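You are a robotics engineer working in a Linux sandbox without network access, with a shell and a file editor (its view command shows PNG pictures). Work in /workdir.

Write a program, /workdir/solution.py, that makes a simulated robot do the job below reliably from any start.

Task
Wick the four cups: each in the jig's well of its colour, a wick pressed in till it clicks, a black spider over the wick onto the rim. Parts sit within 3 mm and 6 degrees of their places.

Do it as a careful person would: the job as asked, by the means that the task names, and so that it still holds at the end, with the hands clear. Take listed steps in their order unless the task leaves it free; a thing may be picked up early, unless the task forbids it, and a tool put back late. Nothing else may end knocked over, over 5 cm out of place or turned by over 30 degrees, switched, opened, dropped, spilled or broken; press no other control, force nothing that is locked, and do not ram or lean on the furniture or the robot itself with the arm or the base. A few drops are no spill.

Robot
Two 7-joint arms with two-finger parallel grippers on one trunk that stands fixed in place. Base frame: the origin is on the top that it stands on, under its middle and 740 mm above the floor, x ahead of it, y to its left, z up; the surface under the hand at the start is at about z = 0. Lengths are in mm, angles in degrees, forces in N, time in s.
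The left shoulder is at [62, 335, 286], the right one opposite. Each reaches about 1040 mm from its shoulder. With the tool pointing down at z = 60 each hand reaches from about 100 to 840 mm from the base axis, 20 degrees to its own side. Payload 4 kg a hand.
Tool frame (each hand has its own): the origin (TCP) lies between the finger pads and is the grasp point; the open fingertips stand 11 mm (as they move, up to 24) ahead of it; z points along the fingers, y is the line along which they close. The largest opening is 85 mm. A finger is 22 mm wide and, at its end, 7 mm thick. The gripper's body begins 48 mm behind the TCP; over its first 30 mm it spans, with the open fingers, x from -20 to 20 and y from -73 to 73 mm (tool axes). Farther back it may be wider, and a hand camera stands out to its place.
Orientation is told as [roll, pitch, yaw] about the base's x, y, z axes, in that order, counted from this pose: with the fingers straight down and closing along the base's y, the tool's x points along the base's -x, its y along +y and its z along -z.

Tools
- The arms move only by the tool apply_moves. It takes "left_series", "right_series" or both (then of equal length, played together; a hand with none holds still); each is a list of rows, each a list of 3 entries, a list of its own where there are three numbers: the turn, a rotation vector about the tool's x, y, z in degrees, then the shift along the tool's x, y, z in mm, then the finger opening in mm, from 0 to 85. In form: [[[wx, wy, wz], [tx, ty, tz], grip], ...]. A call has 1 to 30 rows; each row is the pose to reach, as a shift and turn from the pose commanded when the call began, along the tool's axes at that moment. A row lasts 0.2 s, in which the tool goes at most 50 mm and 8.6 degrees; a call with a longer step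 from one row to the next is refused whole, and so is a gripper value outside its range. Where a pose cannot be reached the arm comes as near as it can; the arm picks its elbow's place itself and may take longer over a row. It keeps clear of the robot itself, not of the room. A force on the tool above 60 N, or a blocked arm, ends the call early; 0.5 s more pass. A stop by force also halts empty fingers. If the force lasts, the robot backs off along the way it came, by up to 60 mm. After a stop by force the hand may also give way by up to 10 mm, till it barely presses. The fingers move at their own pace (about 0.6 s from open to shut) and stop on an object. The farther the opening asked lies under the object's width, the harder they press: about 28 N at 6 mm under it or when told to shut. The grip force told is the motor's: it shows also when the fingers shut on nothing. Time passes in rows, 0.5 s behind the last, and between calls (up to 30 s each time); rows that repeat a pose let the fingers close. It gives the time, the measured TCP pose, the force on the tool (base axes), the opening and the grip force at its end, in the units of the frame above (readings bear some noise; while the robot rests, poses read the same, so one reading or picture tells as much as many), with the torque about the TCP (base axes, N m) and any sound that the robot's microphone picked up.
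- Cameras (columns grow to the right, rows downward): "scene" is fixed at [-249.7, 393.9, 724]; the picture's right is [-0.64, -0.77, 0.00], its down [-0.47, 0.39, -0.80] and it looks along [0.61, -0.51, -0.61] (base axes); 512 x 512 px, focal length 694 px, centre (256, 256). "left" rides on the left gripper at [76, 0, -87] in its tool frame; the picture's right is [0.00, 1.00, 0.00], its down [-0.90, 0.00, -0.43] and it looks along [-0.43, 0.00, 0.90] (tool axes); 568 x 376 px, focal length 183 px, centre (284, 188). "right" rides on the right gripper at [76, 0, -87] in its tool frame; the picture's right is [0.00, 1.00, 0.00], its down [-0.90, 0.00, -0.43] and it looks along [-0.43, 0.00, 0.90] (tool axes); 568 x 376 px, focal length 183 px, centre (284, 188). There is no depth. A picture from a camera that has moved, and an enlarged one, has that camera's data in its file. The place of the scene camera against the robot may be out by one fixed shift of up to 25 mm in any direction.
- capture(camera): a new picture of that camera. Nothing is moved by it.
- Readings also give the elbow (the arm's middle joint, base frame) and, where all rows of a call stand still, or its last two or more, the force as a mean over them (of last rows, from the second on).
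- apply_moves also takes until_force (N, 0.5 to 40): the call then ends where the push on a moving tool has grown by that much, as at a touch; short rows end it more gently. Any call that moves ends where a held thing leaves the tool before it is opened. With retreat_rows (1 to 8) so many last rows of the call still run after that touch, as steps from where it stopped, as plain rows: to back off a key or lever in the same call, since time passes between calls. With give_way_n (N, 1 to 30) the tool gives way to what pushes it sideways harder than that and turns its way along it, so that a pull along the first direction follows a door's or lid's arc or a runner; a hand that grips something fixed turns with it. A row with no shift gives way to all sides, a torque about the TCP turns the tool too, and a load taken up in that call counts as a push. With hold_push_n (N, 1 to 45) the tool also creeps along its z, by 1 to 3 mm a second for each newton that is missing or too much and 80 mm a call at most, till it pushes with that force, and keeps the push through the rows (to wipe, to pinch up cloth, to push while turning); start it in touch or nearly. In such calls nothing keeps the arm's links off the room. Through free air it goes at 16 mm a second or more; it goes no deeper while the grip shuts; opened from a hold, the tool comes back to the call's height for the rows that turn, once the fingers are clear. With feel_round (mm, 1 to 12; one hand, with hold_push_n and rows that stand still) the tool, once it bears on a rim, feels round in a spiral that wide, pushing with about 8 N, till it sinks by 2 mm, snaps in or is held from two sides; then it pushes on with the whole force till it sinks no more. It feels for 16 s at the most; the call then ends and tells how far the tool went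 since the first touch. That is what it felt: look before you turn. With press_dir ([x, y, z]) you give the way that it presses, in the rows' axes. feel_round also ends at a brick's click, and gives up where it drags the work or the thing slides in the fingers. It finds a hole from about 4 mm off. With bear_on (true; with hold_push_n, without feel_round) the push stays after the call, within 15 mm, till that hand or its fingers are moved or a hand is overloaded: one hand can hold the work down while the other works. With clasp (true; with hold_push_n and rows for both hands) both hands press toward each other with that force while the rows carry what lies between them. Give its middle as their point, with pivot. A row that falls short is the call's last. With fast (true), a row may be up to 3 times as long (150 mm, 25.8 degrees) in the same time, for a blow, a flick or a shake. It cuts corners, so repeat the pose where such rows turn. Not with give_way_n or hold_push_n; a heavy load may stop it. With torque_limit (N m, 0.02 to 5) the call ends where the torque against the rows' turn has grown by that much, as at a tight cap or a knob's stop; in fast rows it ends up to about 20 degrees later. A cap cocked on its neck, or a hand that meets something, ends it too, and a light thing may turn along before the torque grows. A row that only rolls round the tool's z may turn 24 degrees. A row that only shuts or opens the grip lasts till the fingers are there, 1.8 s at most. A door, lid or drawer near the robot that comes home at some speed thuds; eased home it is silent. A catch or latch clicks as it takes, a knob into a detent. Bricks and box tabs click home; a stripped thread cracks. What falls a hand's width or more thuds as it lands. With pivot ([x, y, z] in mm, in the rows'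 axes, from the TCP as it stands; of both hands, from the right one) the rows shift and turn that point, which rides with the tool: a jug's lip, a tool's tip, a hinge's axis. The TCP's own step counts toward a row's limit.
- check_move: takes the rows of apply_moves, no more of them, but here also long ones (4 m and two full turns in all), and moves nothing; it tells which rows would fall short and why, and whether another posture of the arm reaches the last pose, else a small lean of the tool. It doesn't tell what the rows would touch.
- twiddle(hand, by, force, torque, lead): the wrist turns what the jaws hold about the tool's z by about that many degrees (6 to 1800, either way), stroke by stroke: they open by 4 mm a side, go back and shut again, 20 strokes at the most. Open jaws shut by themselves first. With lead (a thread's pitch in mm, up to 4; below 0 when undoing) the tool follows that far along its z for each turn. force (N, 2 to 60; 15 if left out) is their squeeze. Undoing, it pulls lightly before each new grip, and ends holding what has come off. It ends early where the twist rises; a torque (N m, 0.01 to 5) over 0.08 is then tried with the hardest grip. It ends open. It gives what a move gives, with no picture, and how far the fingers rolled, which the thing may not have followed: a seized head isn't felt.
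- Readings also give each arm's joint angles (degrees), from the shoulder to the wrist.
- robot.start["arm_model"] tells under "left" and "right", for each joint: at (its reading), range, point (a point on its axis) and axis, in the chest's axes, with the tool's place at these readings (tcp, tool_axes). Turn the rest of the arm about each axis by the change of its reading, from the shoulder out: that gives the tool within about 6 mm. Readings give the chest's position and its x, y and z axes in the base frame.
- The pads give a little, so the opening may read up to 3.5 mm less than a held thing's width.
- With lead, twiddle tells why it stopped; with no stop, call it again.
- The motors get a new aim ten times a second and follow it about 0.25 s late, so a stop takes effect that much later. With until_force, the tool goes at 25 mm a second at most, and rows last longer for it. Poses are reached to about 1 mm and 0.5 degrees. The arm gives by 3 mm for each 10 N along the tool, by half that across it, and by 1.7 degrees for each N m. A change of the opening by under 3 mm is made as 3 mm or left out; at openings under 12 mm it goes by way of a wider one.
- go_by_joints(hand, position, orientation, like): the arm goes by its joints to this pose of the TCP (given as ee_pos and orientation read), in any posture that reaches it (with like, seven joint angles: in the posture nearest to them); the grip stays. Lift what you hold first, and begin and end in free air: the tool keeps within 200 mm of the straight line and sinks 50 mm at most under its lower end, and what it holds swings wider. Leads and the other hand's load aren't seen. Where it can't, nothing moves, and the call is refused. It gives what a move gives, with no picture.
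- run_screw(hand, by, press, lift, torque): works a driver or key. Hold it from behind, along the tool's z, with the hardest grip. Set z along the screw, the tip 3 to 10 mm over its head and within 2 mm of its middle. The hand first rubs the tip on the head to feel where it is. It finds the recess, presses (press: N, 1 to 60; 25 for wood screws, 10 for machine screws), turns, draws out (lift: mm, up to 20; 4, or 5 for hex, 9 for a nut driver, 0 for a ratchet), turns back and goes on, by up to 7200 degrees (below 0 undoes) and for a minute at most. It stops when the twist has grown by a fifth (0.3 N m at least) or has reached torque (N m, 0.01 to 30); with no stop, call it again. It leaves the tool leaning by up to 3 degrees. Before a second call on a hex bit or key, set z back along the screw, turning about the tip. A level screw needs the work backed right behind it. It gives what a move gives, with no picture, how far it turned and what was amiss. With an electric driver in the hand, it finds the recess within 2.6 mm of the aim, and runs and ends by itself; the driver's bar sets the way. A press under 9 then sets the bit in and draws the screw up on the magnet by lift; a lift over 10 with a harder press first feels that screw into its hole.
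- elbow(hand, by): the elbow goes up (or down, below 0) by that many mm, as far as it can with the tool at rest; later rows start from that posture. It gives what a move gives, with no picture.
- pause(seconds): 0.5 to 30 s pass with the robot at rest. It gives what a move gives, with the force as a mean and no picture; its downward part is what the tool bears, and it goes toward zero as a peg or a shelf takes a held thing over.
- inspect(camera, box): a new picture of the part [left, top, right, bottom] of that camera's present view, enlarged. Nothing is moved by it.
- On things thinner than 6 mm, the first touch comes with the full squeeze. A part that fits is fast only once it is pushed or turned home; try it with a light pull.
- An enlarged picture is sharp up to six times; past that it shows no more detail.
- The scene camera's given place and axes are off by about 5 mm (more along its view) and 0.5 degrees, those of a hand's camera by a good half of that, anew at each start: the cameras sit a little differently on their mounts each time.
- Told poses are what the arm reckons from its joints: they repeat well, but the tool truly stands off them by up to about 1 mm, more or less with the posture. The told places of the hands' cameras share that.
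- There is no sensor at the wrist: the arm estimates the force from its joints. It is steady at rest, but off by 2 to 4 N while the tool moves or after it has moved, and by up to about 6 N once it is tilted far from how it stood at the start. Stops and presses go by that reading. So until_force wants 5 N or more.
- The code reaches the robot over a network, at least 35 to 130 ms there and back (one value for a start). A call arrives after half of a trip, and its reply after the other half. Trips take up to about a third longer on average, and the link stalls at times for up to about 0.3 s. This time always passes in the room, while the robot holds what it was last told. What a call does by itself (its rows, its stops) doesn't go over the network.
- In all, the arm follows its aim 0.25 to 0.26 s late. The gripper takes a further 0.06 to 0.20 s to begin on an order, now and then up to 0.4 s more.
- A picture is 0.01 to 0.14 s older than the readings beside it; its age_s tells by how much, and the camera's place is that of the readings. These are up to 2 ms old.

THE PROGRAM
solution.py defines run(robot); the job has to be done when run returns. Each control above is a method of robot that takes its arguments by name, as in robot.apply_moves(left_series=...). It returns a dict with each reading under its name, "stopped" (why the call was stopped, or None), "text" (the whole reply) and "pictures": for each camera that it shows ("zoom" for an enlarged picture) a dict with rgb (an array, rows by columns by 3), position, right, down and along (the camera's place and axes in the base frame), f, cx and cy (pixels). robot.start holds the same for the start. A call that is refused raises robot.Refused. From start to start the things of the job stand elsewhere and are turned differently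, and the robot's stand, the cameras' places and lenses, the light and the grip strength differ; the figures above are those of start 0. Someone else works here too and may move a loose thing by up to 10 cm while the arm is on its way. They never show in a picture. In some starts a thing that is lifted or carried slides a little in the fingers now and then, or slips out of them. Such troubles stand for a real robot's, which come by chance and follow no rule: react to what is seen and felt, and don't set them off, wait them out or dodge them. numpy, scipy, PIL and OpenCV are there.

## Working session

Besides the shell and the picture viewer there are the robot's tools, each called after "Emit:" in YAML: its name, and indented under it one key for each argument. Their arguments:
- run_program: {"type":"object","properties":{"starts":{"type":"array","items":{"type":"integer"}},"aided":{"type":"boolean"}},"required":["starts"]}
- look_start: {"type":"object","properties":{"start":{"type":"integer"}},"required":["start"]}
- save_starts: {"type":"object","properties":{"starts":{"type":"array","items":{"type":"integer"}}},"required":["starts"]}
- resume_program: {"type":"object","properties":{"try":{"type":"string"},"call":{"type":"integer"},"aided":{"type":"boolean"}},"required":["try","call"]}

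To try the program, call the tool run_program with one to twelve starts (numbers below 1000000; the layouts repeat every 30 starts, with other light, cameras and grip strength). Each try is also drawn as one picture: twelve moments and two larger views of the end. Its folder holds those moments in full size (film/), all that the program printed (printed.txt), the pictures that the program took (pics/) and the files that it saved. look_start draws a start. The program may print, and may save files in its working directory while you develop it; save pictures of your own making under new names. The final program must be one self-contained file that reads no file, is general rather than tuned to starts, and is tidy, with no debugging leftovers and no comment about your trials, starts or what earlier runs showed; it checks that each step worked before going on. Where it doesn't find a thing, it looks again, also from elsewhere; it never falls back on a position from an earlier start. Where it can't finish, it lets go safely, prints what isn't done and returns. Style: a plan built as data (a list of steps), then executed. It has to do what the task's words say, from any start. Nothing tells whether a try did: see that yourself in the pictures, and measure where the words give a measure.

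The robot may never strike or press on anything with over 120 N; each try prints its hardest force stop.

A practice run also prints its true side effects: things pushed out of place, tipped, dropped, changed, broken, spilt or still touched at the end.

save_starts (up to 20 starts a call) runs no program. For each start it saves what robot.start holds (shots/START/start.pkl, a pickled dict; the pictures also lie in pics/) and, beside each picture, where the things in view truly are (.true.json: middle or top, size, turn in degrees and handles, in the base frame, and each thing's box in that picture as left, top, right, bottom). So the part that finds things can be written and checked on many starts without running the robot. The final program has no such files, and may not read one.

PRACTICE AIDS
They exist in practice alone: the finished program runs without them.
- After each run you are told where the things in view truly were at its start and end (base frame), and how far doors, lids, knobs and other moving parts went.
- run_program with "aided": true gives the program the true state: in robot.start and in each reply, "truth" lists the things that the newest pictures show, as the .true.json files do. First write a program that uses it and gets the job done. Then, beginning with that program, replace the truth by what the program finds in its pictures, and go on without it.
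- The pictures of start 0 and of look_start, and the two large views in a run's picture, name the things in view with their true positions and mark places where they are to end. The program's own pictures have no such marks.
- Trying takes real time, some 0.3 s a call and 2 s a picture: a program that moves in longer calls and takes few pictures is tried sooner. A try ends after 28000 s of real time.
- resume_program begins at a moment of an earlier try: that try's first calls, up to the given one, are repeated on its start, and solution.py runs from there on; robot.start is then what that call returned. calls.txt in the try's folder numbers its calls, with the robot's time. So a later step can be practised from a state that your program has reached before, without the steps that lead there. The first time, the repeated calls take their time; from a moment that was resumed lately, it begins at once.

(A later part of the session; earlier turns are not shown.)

View /workdir/dev/plan.png

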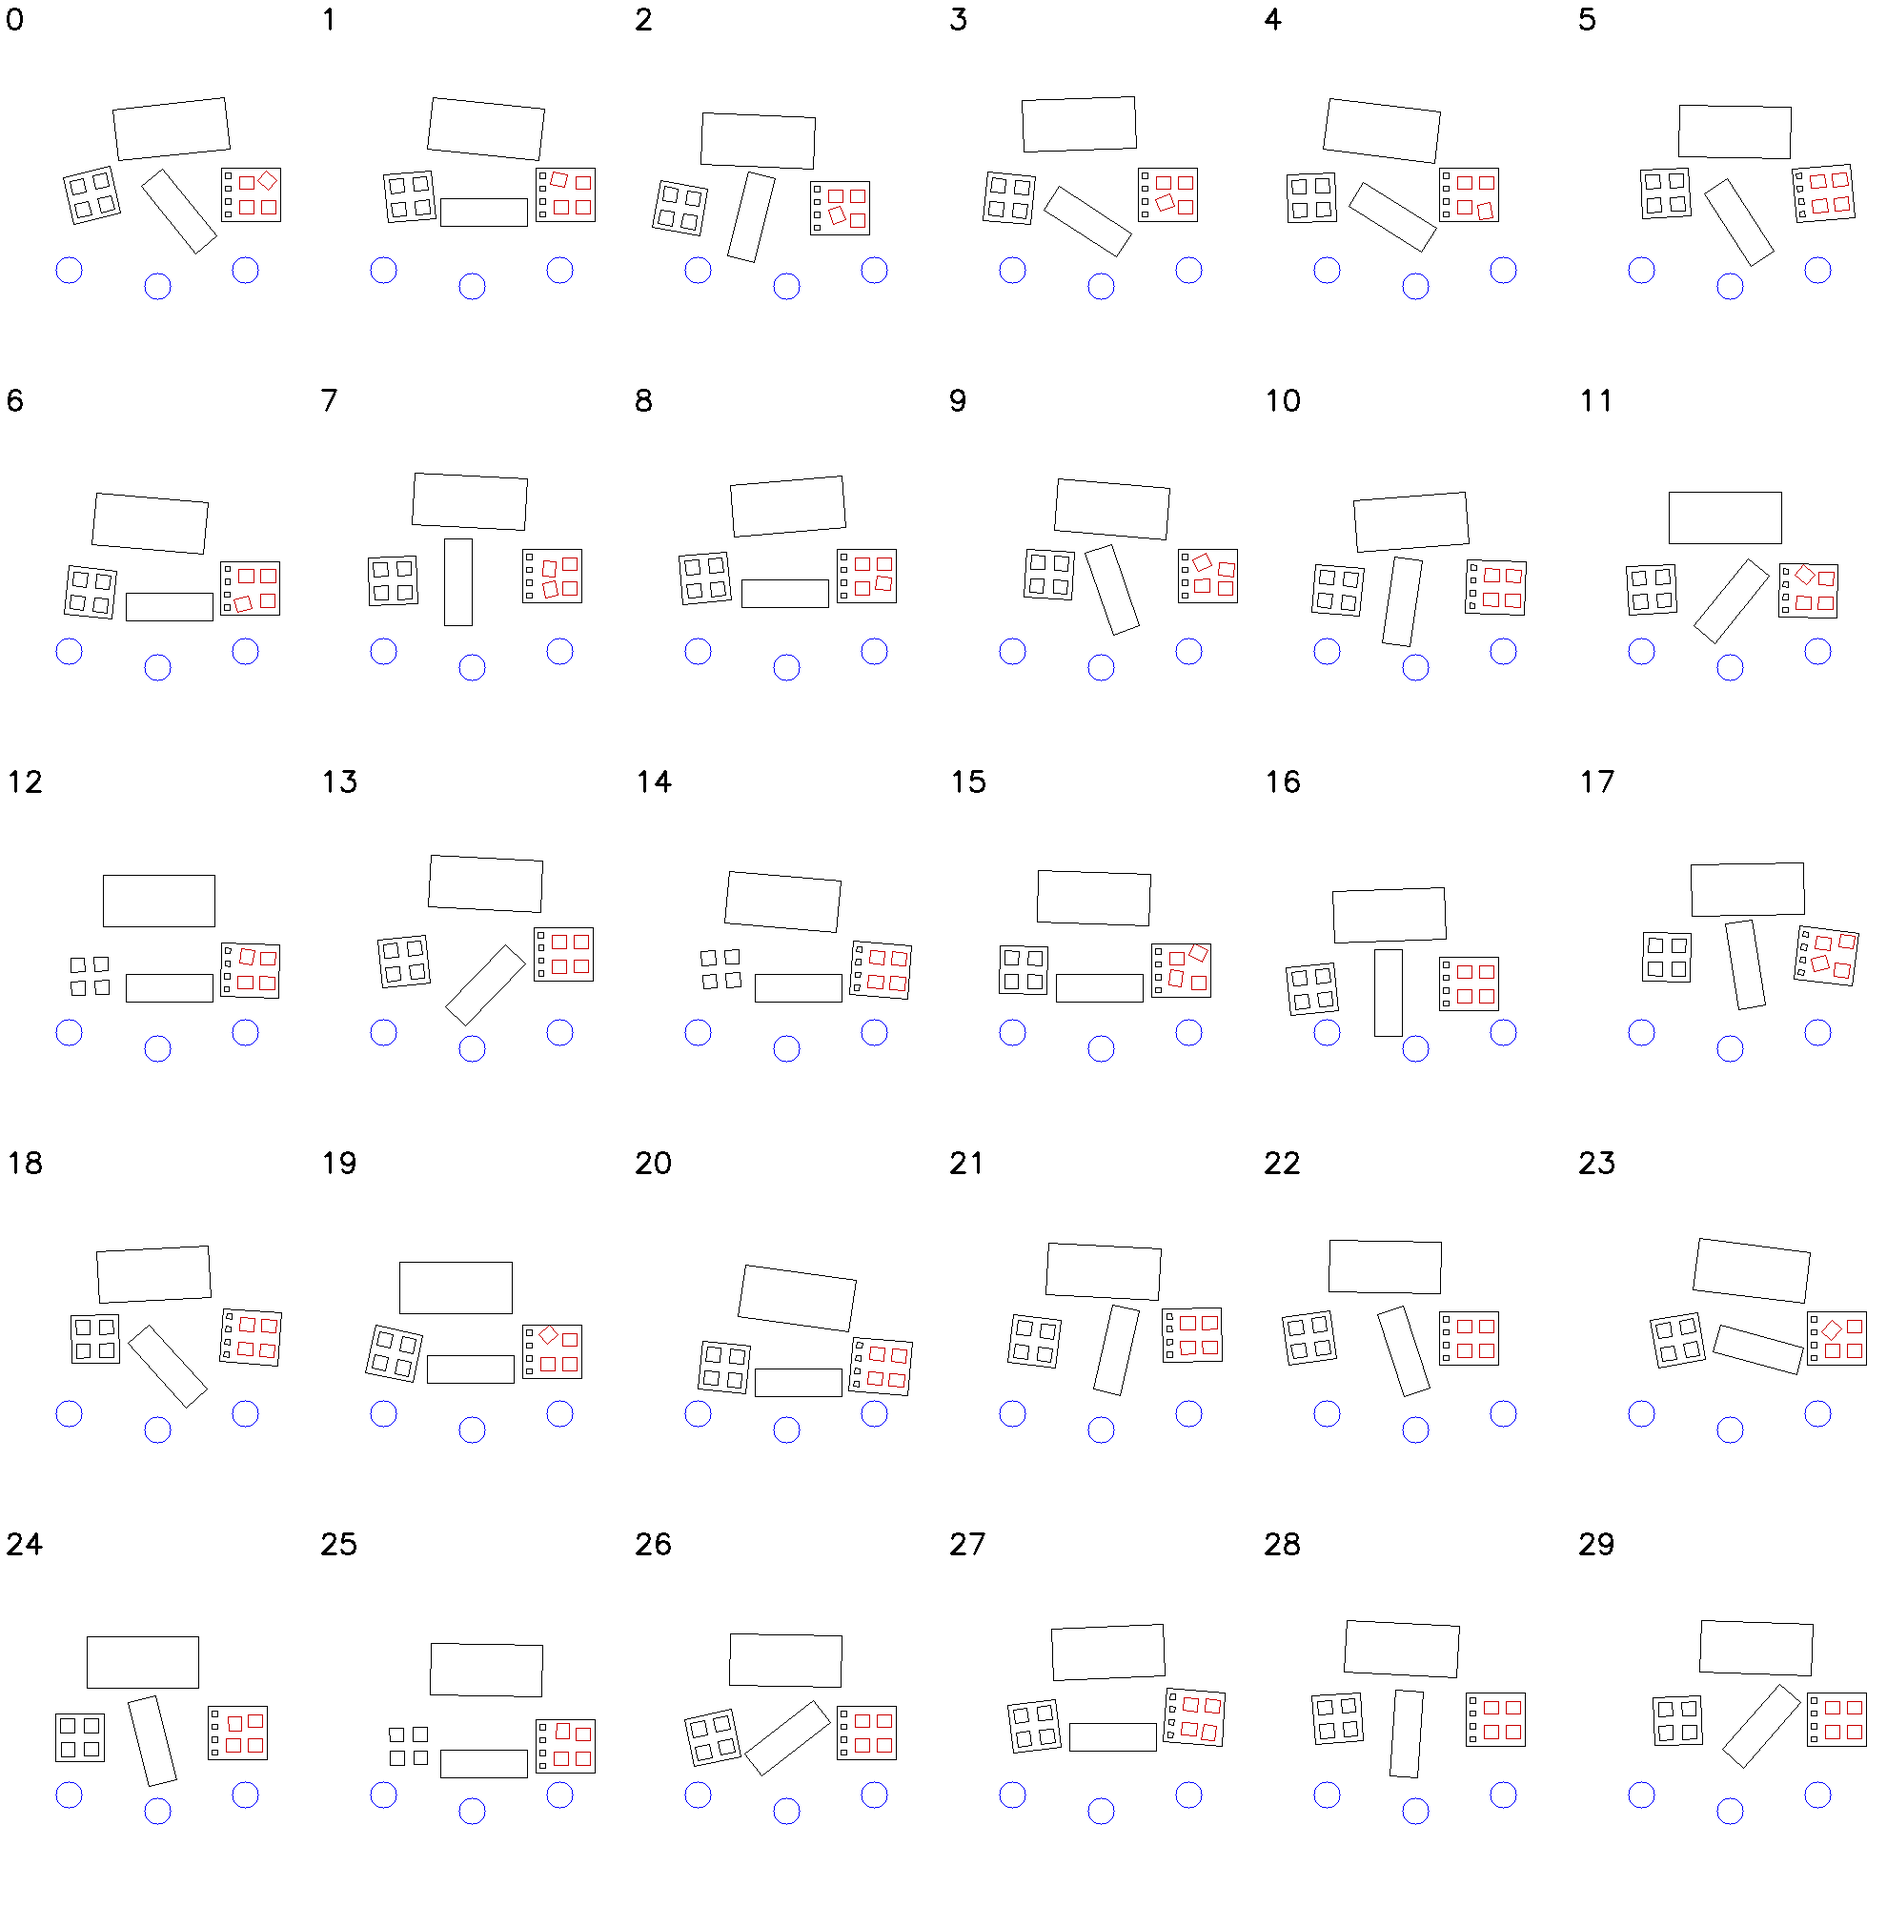

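View /workdir/dev/scenes.png

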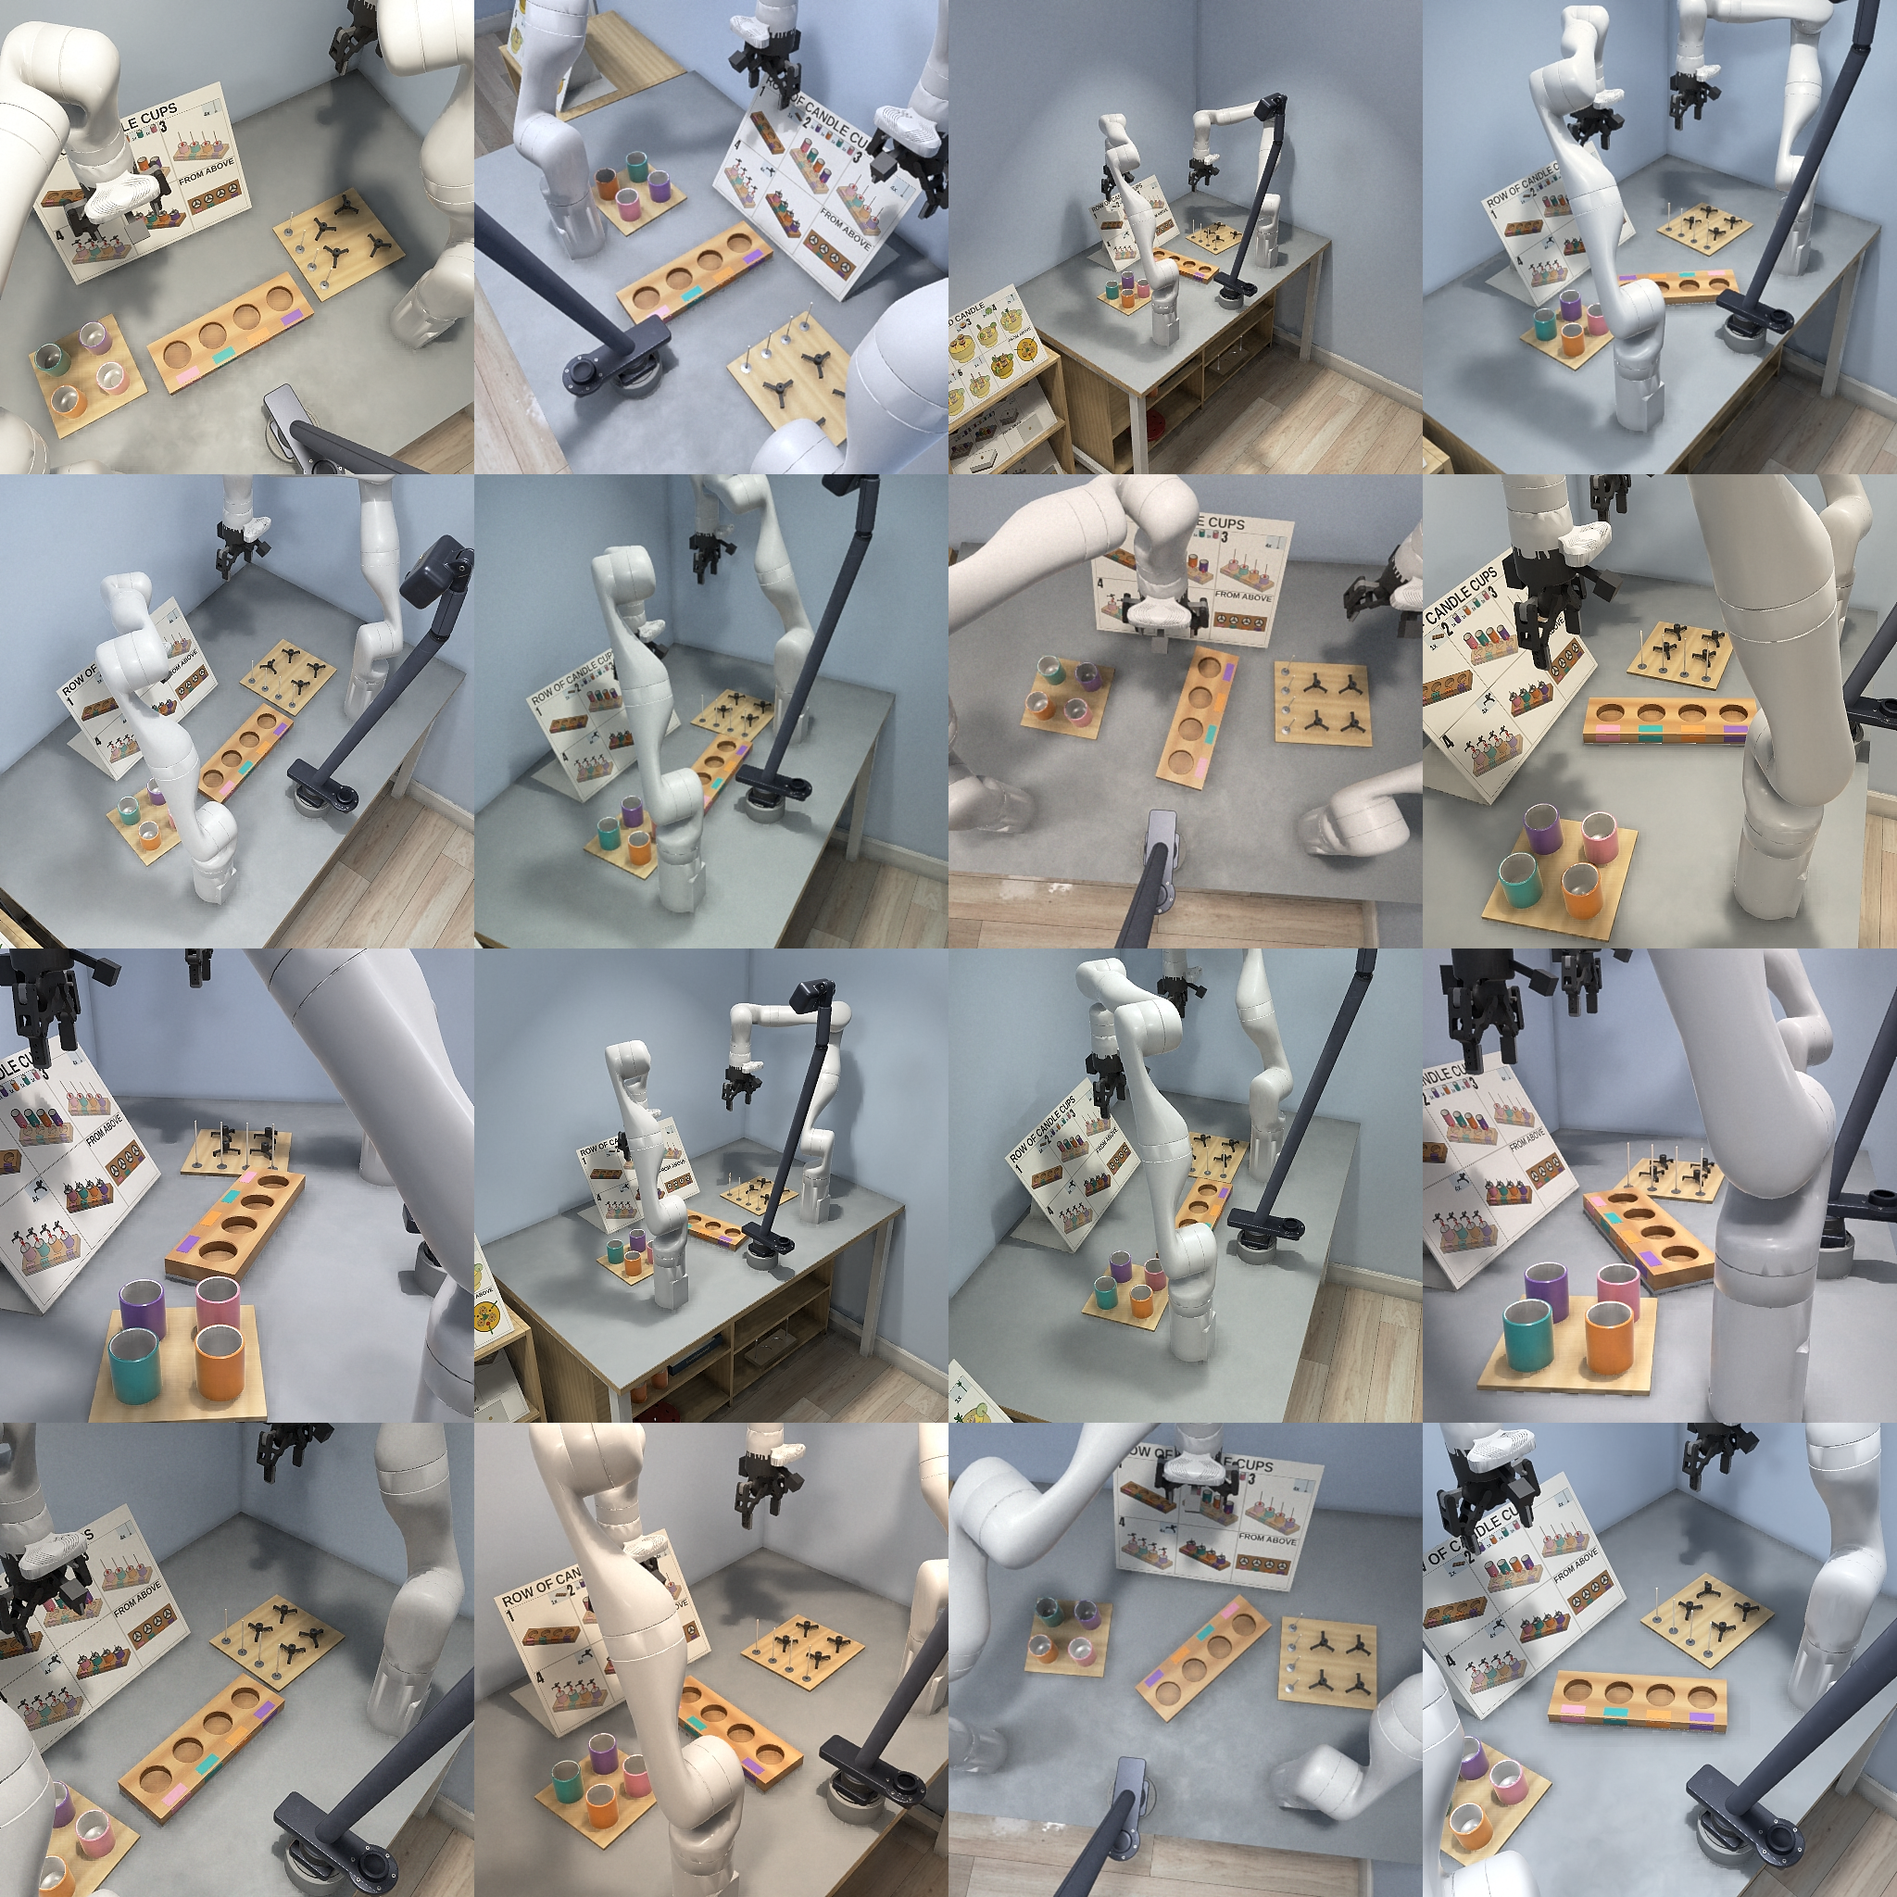

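```bash
cd /workdir && cat > dev/base.py <<'E'
import numpy as np, cv2, pickle, time, json
from scipy.spatial.transform import Rotation as Rot
R0=np.diag([-1.,1,-1])
def ori(yaw=0,pitch=0,roll=0): return Rot.from_euler('xyz',[roll,pitch,yaw],degrees=True).as_matrix()@R0
class Arm:
    def __init__(s,robot,name):
        s.r=robot;s.n=name;s.read(robot.start);s.grip=85
    def read(s,d):
        s.d=d
        s.p=np.array(d[s.n+'_ee_pos'],float);o=d[s.n+'_orientation'];s.R=ori(o[2],o[1],o[0])
    def rows(s,p,R,grip,step=40,astep=7.5,hold=0):
        t=s.R.T@(np.array(p,float)-s.p);w=Rot.from_matrix(s.R.T@R).as_rotvec(degrees=True)
        n=max(1,int(np.ceil(max(np.linalg.norm(t)/step,np.linalg.norm(w)/astep))))
        rows=[[(w*k/n).tolist(),(t*k/n).tolist(),grip] for k in range(1,n+1)]
        return rows+[rows[-1]]*hold
    def go(s,p=None,R=None,grip=None,step=40,hold=0,**kw):
        if p is None:p=s.p
        if R is None:R=s.R
        if grip is not None:s.grip=grip
        while True:
            rows=s.rows(p,R,s.grip,step,hold=hold)
            t=time.time()
            d=s.r.apply_moves(**{s.n+'_series':rows[:30]},**kw);s.read(d)
            if len(rows)<=30 or d['stopped']:break
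        print(s.n,'go',np.round(p,1),'->',s.p,d[s.n+'_orientation'],'F',d[s.n+'_force'],'w',d[s.n+'_width'],d[s.n+'_grip_force'],'stop',d['stopped'],'t',d['time'],'real %.2f'%(time.time()-t))
        return d
    def rel(s,t,grip=None,n=1,hold=0,**kw):
        if grip is not None:s.grip=grip
        t=s.R.T@np.array(t,float)
        rows=[[[0,0,0],(t*k/n).tolist(),s.grip] for k in range(1,n+1)];rows+=[rows[-1]]*hold
        d=s.r.apply_moves(**{s.n+'_series':rows},**kw);s.read(d)
        print(s.n,'rel',np.round(t,1),'->',s.p,d[s.n+'_orientation'],'F',d[s.n+'_force'],'w',d[s.n+'_width'],d[s.n+'_grip_force'],'stop',d['stopped'],'t',d['time'],extra(d))
        return d
def extra(d):
    return [l for l in d['text'].split('\n') if not l.startswith(('left_','right_','chest','time'))]
def proj(pic,P):
    v=np.array(P,float)-pic['position'];z=v@pic['along']
    return np.stack([pic['cx']+pic['f']*(v@pic['right'])/z,pic['cy']+pic['f']*(v@pic['down'])/z],-1)
def zoom(robot,cam,pic,P,half):
    u,v=proj(pic,P);h,w=pic['rgb'].shape[:2]
    box=[int(max(0,u-half)),int(max(0,v-half)),int(min(w,u+half)),int(min(h,v+half))]
    d=robot.inspect(camera=cam,box=box);z=d['pictures']['zoom']
    print('zoom',box,z['rgb'].shape,z['f'],z['cx'],z['cy'],z['along'],pic['along'],d.get('time'))
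    return z
E
cat dev/base.py > solution.py; cat >> solution.py <<'E'
def run(robot):
    print(robot.start.keys()); print(dir(robot))
    print(robot.start['truth'])
    L=Arm(robot,'left');R=Arm(robot,'right')
    d=L.go([L.p[0],L.p[1],330]); print(d.keys(),d['text'],list(d.get('pictures',{})))
    L.go([380,-40,330],ori(0))
    L.go([380,-40,230],ori(0,-30))
    t=time.time();d=robot.capture(camera='left');print(time.time()-t,d.keys(),d['text']);pic=d['pictures']['left']
    zoom(robot,'left',pic,[560,-190,70],45)
    zoom(robot,'left',pic,[560,-50,70],45)
    L.go([330,-47,200],ori(0))
    pic=robot.capture(camera='left')['pictures']['left']
    zoom(robot,'left',pic,[275,-47,32],140)
    zoom(robot,'left',pic,[275,-7,32],45)
    L.go([330,230,200],ori(0))
    pic=robot.capture(camera='left')['pictures']['left']
    L.go([294+76,184,100],ori(0))
    pic=robot.capture(camera='left')['pictures']['left']
    zoom(robot,'left',pic,[294,184,40],45)
    L.go([294+40,184,100],ori(0))
    pic=robot.capture(camera='left')['pictures']['left']
    zoom(robot,'left',pic,[294,184,40],45)
    R.go([380,-350,200],ori(0))
    pic=robot.capture(camera='right')['pictures']['right']
    R.go([294+76,-418,70],ori(0))
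    pic=robot.capture(camera='right')['pictures']['right']
    zoom(robot,'right',pic,[294,-418,20],45)
    R.go([294,-418,70],ori(0))
    pic=robot.capture(camera='right')['pictures']['right']
    zoom(robot,'right',pic,[294,-418,20],45)
    zoom(robot,'right',pic,[268,-267,30],60)
    R.go([294,-418,140],ori(0))
    R.go([268,-267,140],ori(0))
    pic=robot.capture(camera='right')['pictures']['right']
    zoom(robot,'right',pic,[268,-267,50],45)
E
```

```text
(no output)
```

Emit:
run_program:
  starts: [1]
  aided: true

```text
start 1: the program ran to its end; ended at 19 s after 31 calls; force stops 0; side effects: none; picture: runs/003_start1/film.png
truly, at the start (base frame, mm): wicking jig middle [275.0, -47.0, 16.0], turned -90.0 degrees; candle cup middle [294.0, 184.0, 38.0], turned -85.0 degrees; wick spider middle [294.0, -336.0, 20.0], turned -90.0 degrees; candle cup middle [374.0, 279.0, 38.0], turned -85.0 degrees; wick spider middle [294.0, -418.0, 20.0], turned -90.0 degrees; candle cup middle [286.0, 272.0, 38.0], turned -85.0 degrees; wick spider middle [398.0, -327.0, 20.0], turned 77.0 degrees; candle cup middle [382.0, 192.0, 38.0], turned -85.0 degrees; wick spider middle [386.0, -418.0, 20.0], turned -90.0 degrees; stiff wick middle [268.0, -267.0, 54.0], turned -90.0 degrees; stiff wick middle [316.0, -267.0, 54.0], turned -90.0 degrees; stiff wick middle [364.0, -267.0, 54.0], turned -90.0 degrees; stiff wick middle [412.0, -267.0, 54.0], turned -90.0 degrees; wicking leaflet middle [587.0, -53.0, 133.0], turned -96.0 degrees; wick board middle [340.0, -352.0, 4.0], turned -90.0 degrees; cup board middle [334.0, 232.0, 4.0], turned -85.0 degrees
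truly, at the end (base frame, mm): wicking jig middle [275.0, -47.0, 16.0], turned -90.0 degrees; candle cup middle [294.0, 184.0, 38.0], turned -85.0 degrees; wick spider middle [294.0, -336.0, 20.0], turned -90.0 degrees; candle cup middle [374.0, 279.0, 38.0], turned -85.0 degrees; wick spider middle [294.0, -418.0, 20.0], turned -90.0 degrees; candle cup middle [286.0, 272.0, 38.0], turned -85.0 degrees; wick spider middle [398.0, -327.0, 20.0], turned 77.0 degrees; candle cup middle [382.0, 192.0, 38.0], turned -85.0 degrees; wick spider middle [386.0, -418.0, 20.0], turned -90.0 degrees; stiff wick middle [268.0, -267.0, 54.0], turned -90.0 degrees; stiff wick middle [316.0, -267.0, 54.0], turned -90.0 degrees; stiff wick middle [364.0, -267.0, 54.0], turned -90.0 degrees; stiff wick middle [412.0, -267.0, 54.0], turned -90.0 degrees; cup board middle [334.0, 232.0, 4.0], turned -85.0 degrees; wick board middle [340.0, -352.0, 4.0], turned -90.0 degrees; wicking leaflet middle [587.0, -53.0, 133.0], turned -96.0 degrees
-29.8, 0.0] F [0.5, 0.7, -1.6] w 85.2 0.1 stop None t 3.8 real 1.34
0.5544912815093994 dict_keys(['stopped', 'text', 'taken', 'truth', 'pictures']) taken
zoom [160, 143, 250, 233] (376, 568, 3) 764.6 614.0 188.0 [ 8.233e-01 -6.000e-04 -5.677e-01] [ 8.232e-01 -5.000e-04 -5.678e-01] None
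zoom [234, 143, 324, 233] (376, 568, 3) 764.6 304.9 188.0 [ 8.233e-01 -6.000e-04 -5.677e-01] [ 8.232e-01 -5.000e-04 -5.678e-01] None
left go [330 -47 200] -> [329.9 -47.2 201.1] [-0.2, -0.4, -0.1] F [0.0, 1.3, 1.4] w 85.2 0.0 stop None t 5.6 real 1.27
zoom [144, 0, 424, 256] (376, 568, 3) 268.8 284.0 276.1 [ 0.4372 -0.004  -0.8994] [ 0.4376 -0.0041 -0.8992] None
zoom [269, 71, 359, 161] (376, 568, 3) 764.6 158.7 488.8 [ 0.437  -0.0039 -0.8995] [ 0.4376 -0.0041 -0.8992] None
left go [330 230 200] -> [330.5 229.8 200.1] [0.1, 0.2, -0.2] F [-1.7, 1.0, 0.7] w 85.2 0.1 stop None t 8.6 real 2.18
left go [370 184 100] -> [369.6 185.  100.3] [0.1, 0.2, -0.1] F [1.0, -0.1, 0.0] w 85.2 0.1 stop None t 10.6 real 2.77
zoom [237, 55, 327, 145] (376, 568, 3) 764.6 292.4 555.6 [ 4.282e-01 -6.000e-04 -9.037e-01] [ 4.282e-01 -6.000e-04 -9.037e-01] None
left go [334 184 100] -> [334.2 184.  100.5] [-0.2, -0.1, 0.3] F [1.0, 0.8, 0.9] w 85.2 0.1 stop None t 11.6 real 0.73
zoom [239, 103, 329, 193] (376, 568, 3) 764.6 284.0 355.1 [ 4.308e-01 -8.000e-04 -9.025e-01] [ 4.313e-01 -5.000e-04 -9.023e-01] None
right go [ 380 -350  200] -> [ 379.7 -350.3  199.5] [0.0, -0.1, 0.1] F [2.6, 1.0, -3.3] w 85.2 0.0 stop None t 13.2 real 1.24
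right go [ 370 -418   70] -> [ 370.  -418.2   70.4] [0.0, 0.0, 0.1] F [-1.1, 1.3, -2.2] w 85.2 0.1 stop None t 14.9 real 1.29
zoom [240, 55, 330, 145] (376, 568, 3) 764.6 279.8 555.6 [ 4.317e-01 -3.000e-04 -9.019e-01] [ 4.316e-01 -2.000e-04 -9.020e-01] None
right go [ 294 -418   70] -> [ 293.3 -416.9   71. ] [0.1, -0.3, -0.4] F [1.8, -0.3, -3.4] w 85.2 0.1 stop None t 16.0 real 0.76
zoom [238, 154, 328, 244] (376, 568, 3) 764.6 288.2 142.0 [ 0.4331 -0.003  -0.9014] [ 0.4345 -0.0031 -0.9007] None
zoom [425, 113, 545, 233] (376, 568, 3) 573.4 -321.9 235.0 [ 0.4324 -0.0029 -0.9017] [ 0.4345 -0.0031 -0.9007] None
right go [ 294 -418  140] -> [ 294.7 -417.8  139. ] [-0.1, 0.5, 0.1] F [-0.5, -1.1, -4.2] w 85.2 0.2 stop None t 17.6 real 0.98
right go [ 268 -267  140] -> [ 267.7 -267.3  140. ] [-0.3, 0.1, 0.1] F [1.5, -0.7, -2.9] w 85.2 0.1 stop None t 19.0 real 0.98
zoom [240, 135, 330, 225] (376, 568, 3) 764.6 279.8 221.4 [ 0.4294 -0.0016 -0.9032] [ 0.4296 -0.0029 -0.9031] None
```

```bash
cd /workdir && ls runs/003_start1 runs/003_start1/pics | tr '\n' ' '; head -c 2500 runs/003_start1/printed.txt | cut -c1-900; grep -A25 "^left go" runs/003_start1/printed.txt | head -30 | cut -c1-700; head -5 runs/003_start1/calls.txt | cut -c1-300
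```

```text
runs/003_start1: calls.txt film film.png pics printed.txt solution.py  runs/003_start1/pics: 000_left.json 000_left.png 000_right.json 000_right.png 000_scene.json 000_scene.png 004_left.json 004_left.png 005_zoom.json 005_zoom.png 006_zoom.json 006_zoom.png 009_left.json 009_left.png 010_zoom.json 010_zoom.png 011_zoom.json 011_zoom.png 013_left.json 013_left.png 015_left.json 015_left.png 017_zoom.json 017_zoom.png 019_left.json 019_left.png 020_zoom.json 020_zoom.png 022_right.json 022_right.png 024_right.json 024_right.png 025_zoom.json 025_zoom.png 028_right.json 028_right.png 029_zoom.json 029_zoom.png 030_zoom.json 030_zoom.png 033_right.json 033_right.png 034_zoom.json 034_zoom.png dict_keys(['stopped', 'text', 'time', 'left_ee_pos', 'left_orientation', 'left_force', 'left_torque', 'left_width', 'left_grip_force', 'left_joint angles', 'left_elbow', 'right_ee_pos', 'right_orientation', 'right_force', 'right_torque', 'right_width', 'right_grip_force', 'right_joint angles', 'right_elbow', 'chest position', 'chest axes', 'truth', 'pictures', 'arm_model'])
['Refused', '__class__', '__delattr__', '__dict__', '__dir__', '__doc__', '__eq__', '__firstlineno__', '__format__', '__ge__', '__getattr__', '__getattribute__', '__getstate__', '__gt__', '__hash__', '__init__', '__init_subclass__', '__le__', '__lt__', '__module__', '__ne__', '__new__', '__reduce__', '__reduce_ex__', '__repr__', '__setattr__', '__sizeof__', '__static_attributes__', '__str__', '__subclasshook__', '__weakref__', '_answer', '_n', 'start']
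[{'name': 'wicking jig', 'centre': [275.0, -47.0, 16.0], 'size': [324.0, 104.0, 32.0], 'yaw': -90.0, 'tilt': 0, 'foot_top_z': [0.0, 32.0]}, {'name': 'candle cup', 'centre': [294.0, 184.0, 38.0], 'size': [52.0, 52.0, 60.0], 'yaw': -85.0, 'tilt': 0, 'foot_top_z': [8.0, 68.0]}, {'name': 'wick spider', 'centre': [294.0, -336.0, 20.0], 'size': [56.0, 48.0, 25.0], 'yaw': -90.0, 'tilt': 0, 'foot_top_z': [8.0, 33.0]}, {'name': 'candle cup', 'centre': [374.0, 279.0, 38.0], 'size': [52.0, 52.0, 60.0], 'yaw': -85.0, 'tilt': 0, 'foot_top_z': [8.0, 68.0]}, {'name': 'wick spider', 'centre': [294.0, -418.0, 20.0], 'size': [56.0, 48.0, 25.0], 'yaw': -90.0, 'tilt': 0, 'foot_top_z': [8.0, 33.0]}, {'name': 'candle cup', 'centre': [286.0, 272.0, 38.0], 'size': [52.0, 52.0, 60.0], 'yaw': -85.0, 'tilt': 0, 'foot_top_z': [8.0, 68.0]}, {'name': 'wick spider', 'centre': [398.0, -327.0, 20.0], 'size': [56.0, 48.0
left go [542.9  24.6 330. ] -> [542.4  24.3 329.7] [0.0, 0.0, 0.1] F [-0.2, 0.3, -0.5] w 85.2 0.1 stop None t 0.8 real 0.69
dict_keys(['stopped', 'text', 'time', 'left_ee_pos', 'left_orientation', 'left_force', 'left_torque', 'left_width', 'left_grip_force', 'left_joint angles', 'left_elbow', 'right_ee_pos', 'right_orientation', 'right_force', 'right_torque', 'right_width', 'right_grip_force', 'right_joint angles', 'right_elbow', "left joints allow a turn about the tool's z of", 'chest position', 'chest axes', 'truth', 'pictures']) time: 0.8
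left_ee_pos: [542.4, 24.3, 329.7]
left_orientation: [0.0, 0.0, 0.1]
left_force: [-0.2, 0.3, -0.5]
left_torque: [-0.07, 0.02, -0.02]
left_width: 85.2
left_grip_force: 0.1
left_joint angles: [24.9, 39.0, -18.2, 48.0, 11.4, 94.4, 141.5]
left_elbow: [301.1, 223.9, 614.1]
right_ee_pos: [484.2, -388.9, 290.8]
right_orientation: [0.0, -0.1, 0.1]
right_force: [0.0, 0.0, 0.0]
right_torque: [0.01, 0.02, 0.01]
right_width: 85.2
right_grip_force: 0.1
right_joint angles: [35.1, 26.0, 65.2, 90.2, -23.9, 79.1, -147.5]
right_elbow: [220.0, -228.1, 661.9]
left joints allow a turn about the tool's z of: [40.0, -340.0]
chest position: [-0.1, 0.0, 285.7]
chest axes: [[1.0, 0.0, 0.0], [0.0, 1.0, 0.0], [0.0, 0.0, 1.0]] []
left go [380 -40 330] -> [380.  -39.6 330.4] [0.1, -0.1, 0.1] F [-0.2, -0.2, 0.4] w 85.2 0.0 stop None t 2.4 real 1.98
left go [380 -40 230] -> [380.3 -40.3 229.2] [0.0, -29.8, 0.0] F [0.5, 0.7, -1.6] w 85.2 0.1 stop None t 3.8 real 1.34
0.5544912815093994 dict_keys(['stopped', 'text', 'taken', 'truth', 'pictures']) taken
zoom [160, 143, 250, 233] (376, 568, 3) 764.6 614.0 188.0 [ 8.233e-01 -6.000e-04 -5.677e-01] [ 8.232e-01 -5.000e-04 -5.678e-01] None
zoom [234, 143, 324, 233] (376, 568, 3) 764.6 304.9 188.0 [ 8.233e-01 -6.000e-04 -5.677e-01] [ 8.232e-01 -5.000e-04 -5.678e-01] None
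left go [330 -47 200] -> [329.9 -47.2 201.1] [-0.2, -0.4, -0.1] F [0.0, 1.3, 1.4] w 85.2 0.0 stop None t 5.6 real 1.27
zoom [144, 0, 424, 256] (376, 568, 3) 268.8 284.0 276.1 [ 0.4372 -0.004  -0.8994] [ 0.4376 -0.0041 -0.8992] None
zoom [269, 71, 359, 161] (376, 568, 3) 764.6 158.7 488.8 [ 0.437  -0.0039 -0.8995] [ 0.4376 -0.0041 -0.8992] None
left go [330 230 200] -> [330.5 229.8 200.1] [0.1, 0.2, -0.2] F [-1.7, 1.0, 0.7] w 85.2 0.1 stop None t 8.6 real 2.18
1 0.8 s apply_moves
2 2.4 s apply_moves
3 3.8 s apply_moves
4 3.9 s capture
5 3.9 s inspect
```

```bash
cd /workdir && cat > dev/mont.py <<'E'
import sys,glob
from PIL import Image,ImageDraw
def mont(files,out,cols=3,scale=1.0):
    ims=[Image.open(f).convert('RGB') for f in files]
    w=int(max(i.width for i in ims)*scale);h=int(max(i.height for i in ims)*scale)
    W=Image.new('RGB',(w*cols,h*((len(ims)+cols-1)//cols)))
    for k,(i,f) in enumerate(zip(ims,files)):
        i=i.resize((int(i.width*scale),int(i.height*scale)),Image.LANCZOS)
        ImageDraw.Draw(i).text((3,3),f.split('/')[-1],fill=(255,255,0))
        W.paste(i,((k%cols)*w,(k//cols)*h))
    W.save(out)
if __name__=='__main__':
    d=sys.argv[1];cols=int(sys.argv[2]);scale=float(sys.argv[3])
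    fs=[]
    for a in sys.argv[4:]:
        if '-' in a:
            lo,hi=map(int,a.split('-'));fs+=[f for f in sorted(glob.glob(d+'/pics/*.png')) if lo<=int(f.split('/')[-1].split('_')[0])<=hi]
        else: fs+=sorted(glob.glob(f'{d}/pics/{int(a):03d}_*.png'))
    mont(fs,'dev/m.png',cols,scale)
E
python3 dev/mont.py runs/003_start1 3 1 4 5 9 11 13 17 20 22 25 29 30 34
```

```text
(no output)
```

View /workdir/dev/m.png

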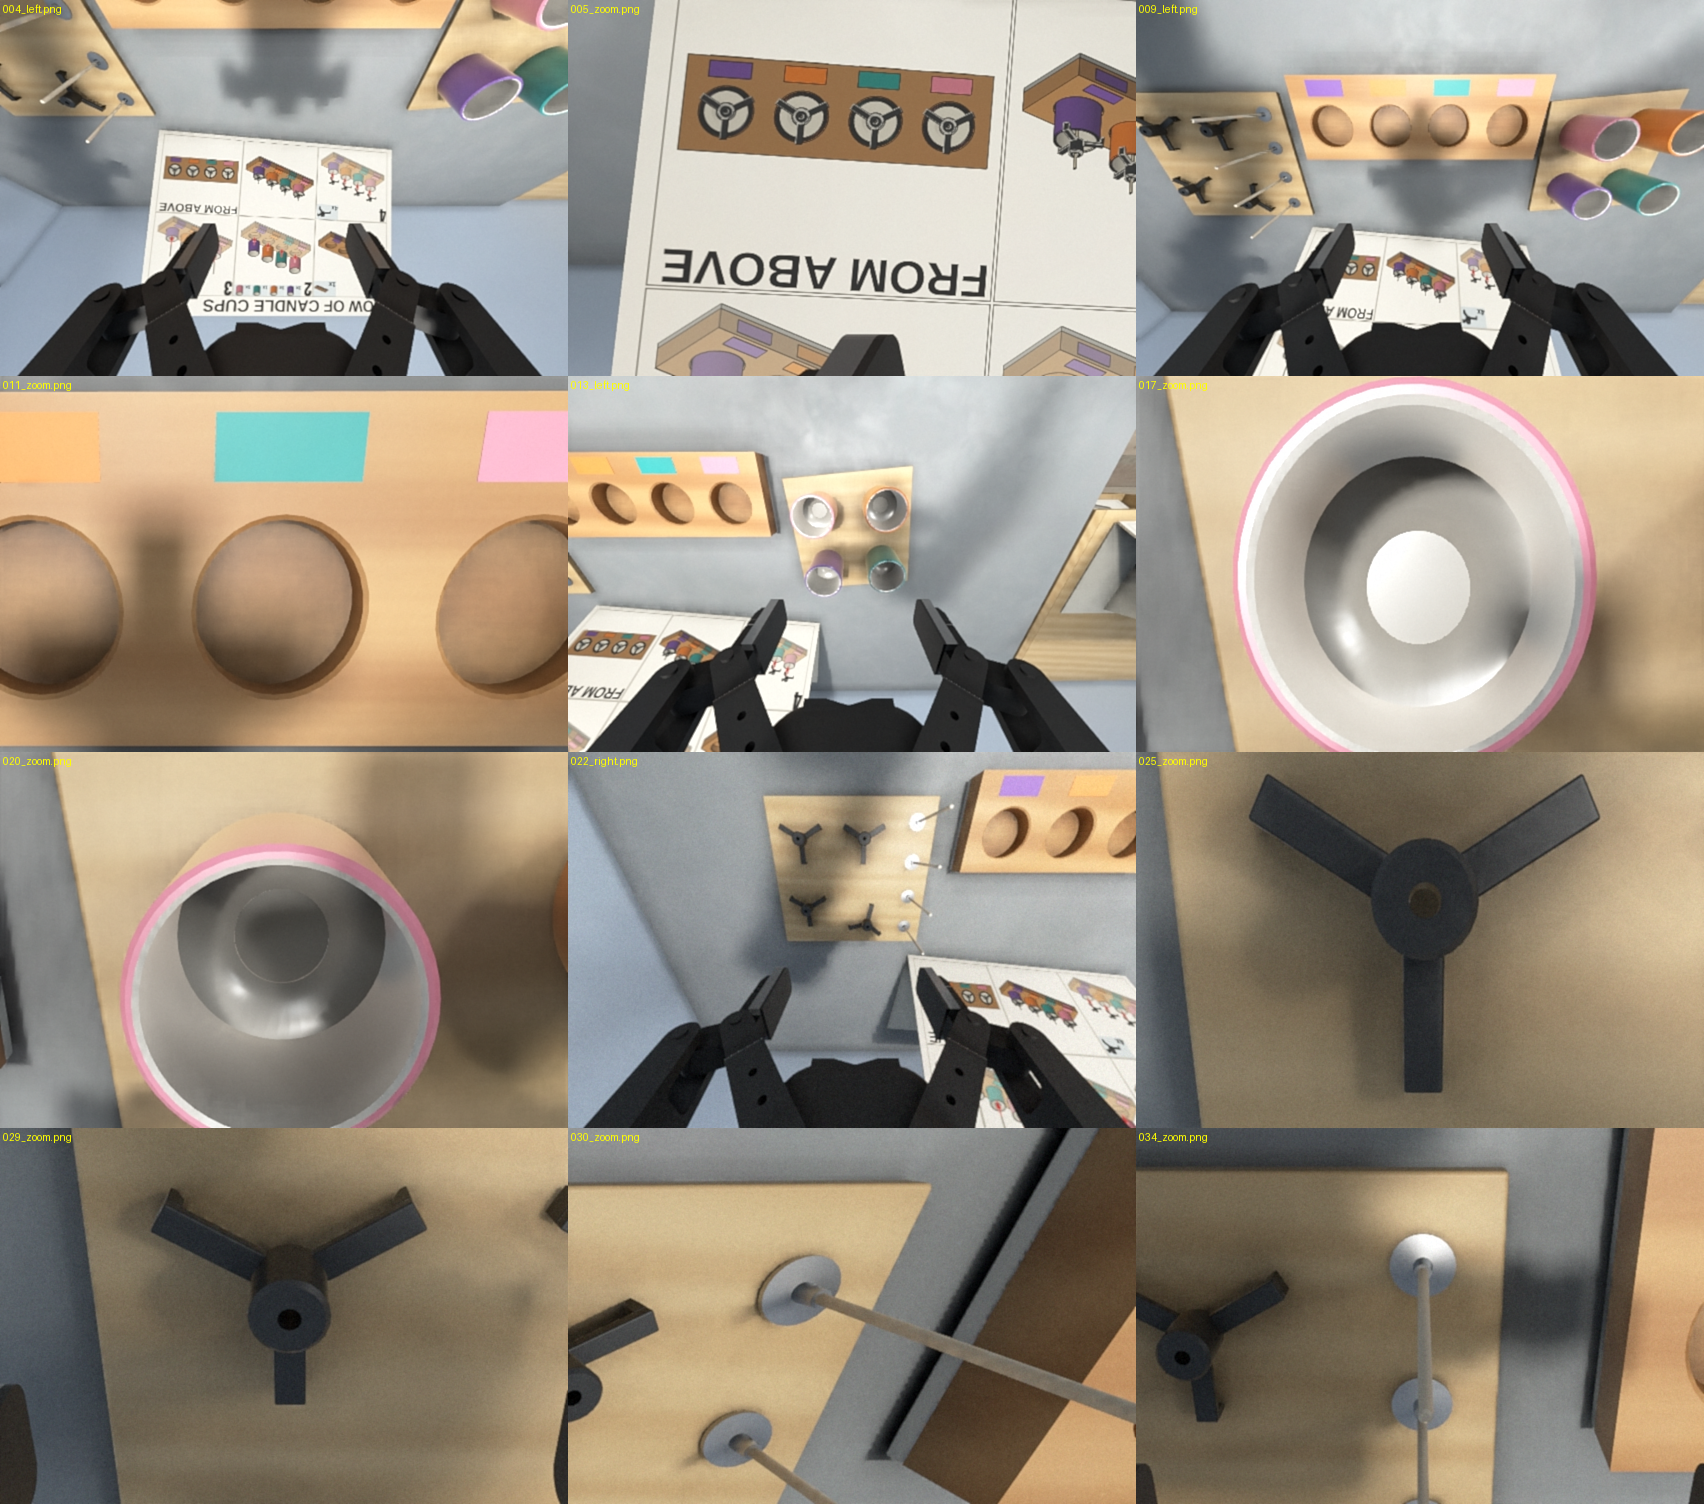

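```bash
cd /workdir && cat > dev/util.py <<'E'
import numpy as np,cv2,json,glob
from PIL import Image
def load(run,n):
    f=sorted(glob.glob(f'{run}/pics/{n:03d}_*.png'))[0]
    j=json.load(open(f[:-4]+'.json'));p={k:(np.array(v) if isinstance(v,list) else v) for k,v in j.items()}
    p['rgb']=np.array(Image.open(f).convert('RGB'));return p
def proj(pic,P):
    v=np.array(P,float)-pic['position'];z=v@pic['along']
    return np.stack([pic['cx']+pic['f']*(v@pic['right'])/z,pic['cy']+pic['f']*(v@pic['down'])/z],-1)
def rect(pic,c,z,hx,hy,s,grid=10):
    xs=np.arange(-hx,hx,1/s);ys=np.arange(-hy,hy,1/s)
    X,Y=np.meshgrid(c[0]-xs,c[1]-ys,indexing='ij')
    uv=proj(pic,np.stack([X,Y,np.full_like(X,z)],-1)).astype(np.float32)-0.5
    im=cv2.remap(pic['rgb'],uv[...,0],uv[...,1],cv2.INTER_CUBIC)
    if grid:
        for a in np.arange(-(hx//grid)*grid,hx,grid):
            for b in np.arange(-(hy//grid)*grid,hy,grid):
                cv2.circle(im,(int((b+hy)*s),int((a+hx)*s)),2 if a==0 and b==0 else 1,(255,0,0),-1)
    return im
def tile(ims,cols,out='dev/m.png'):
    h=max(i.shape[0] for i in ims);w=max(i.shape[1] for i in ims)
    W=np.zeros((h*((len(ims)+cols-1)//cols),w*cols,3),np.uint8)
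    for k,i in enumerate(ims):
        if i.ndim==2:i=np.dstack([i]*3)
        W[(k//cols)*h:(k//cols)*h+i.shape[0],(k%cols)*w:(k%cols)*w+i.shape[1]]=i
    Image.fromarray(W).save(out)
E
python3 - <<'E'
import sys;sys.path.insert(0,'dev')
from util import *
r='runs/003_start1'
a=rect(load(r,10),(275,-47),32,60,175,4)
b=[rect(load(r,17),(294,184),68,35,35,6.66,5),rect(load(r,25),(294,-418),33,35,35,6.66,5),rect(load(r,25),(294,-418),19,35,35,6.66,5)]
W=np.zeros((a.shape[0]+b[0].shape[0],1410,3),np.uint8);W[:a.shape[0],:a.shape[1]]=a
for k,i in enumerate(b):W[a.shape[0]:,k*468:k*468+i.shape[1]]=i
Image.fromarray(W).save('dev/m.png')
E
```

```text
(no output)
```

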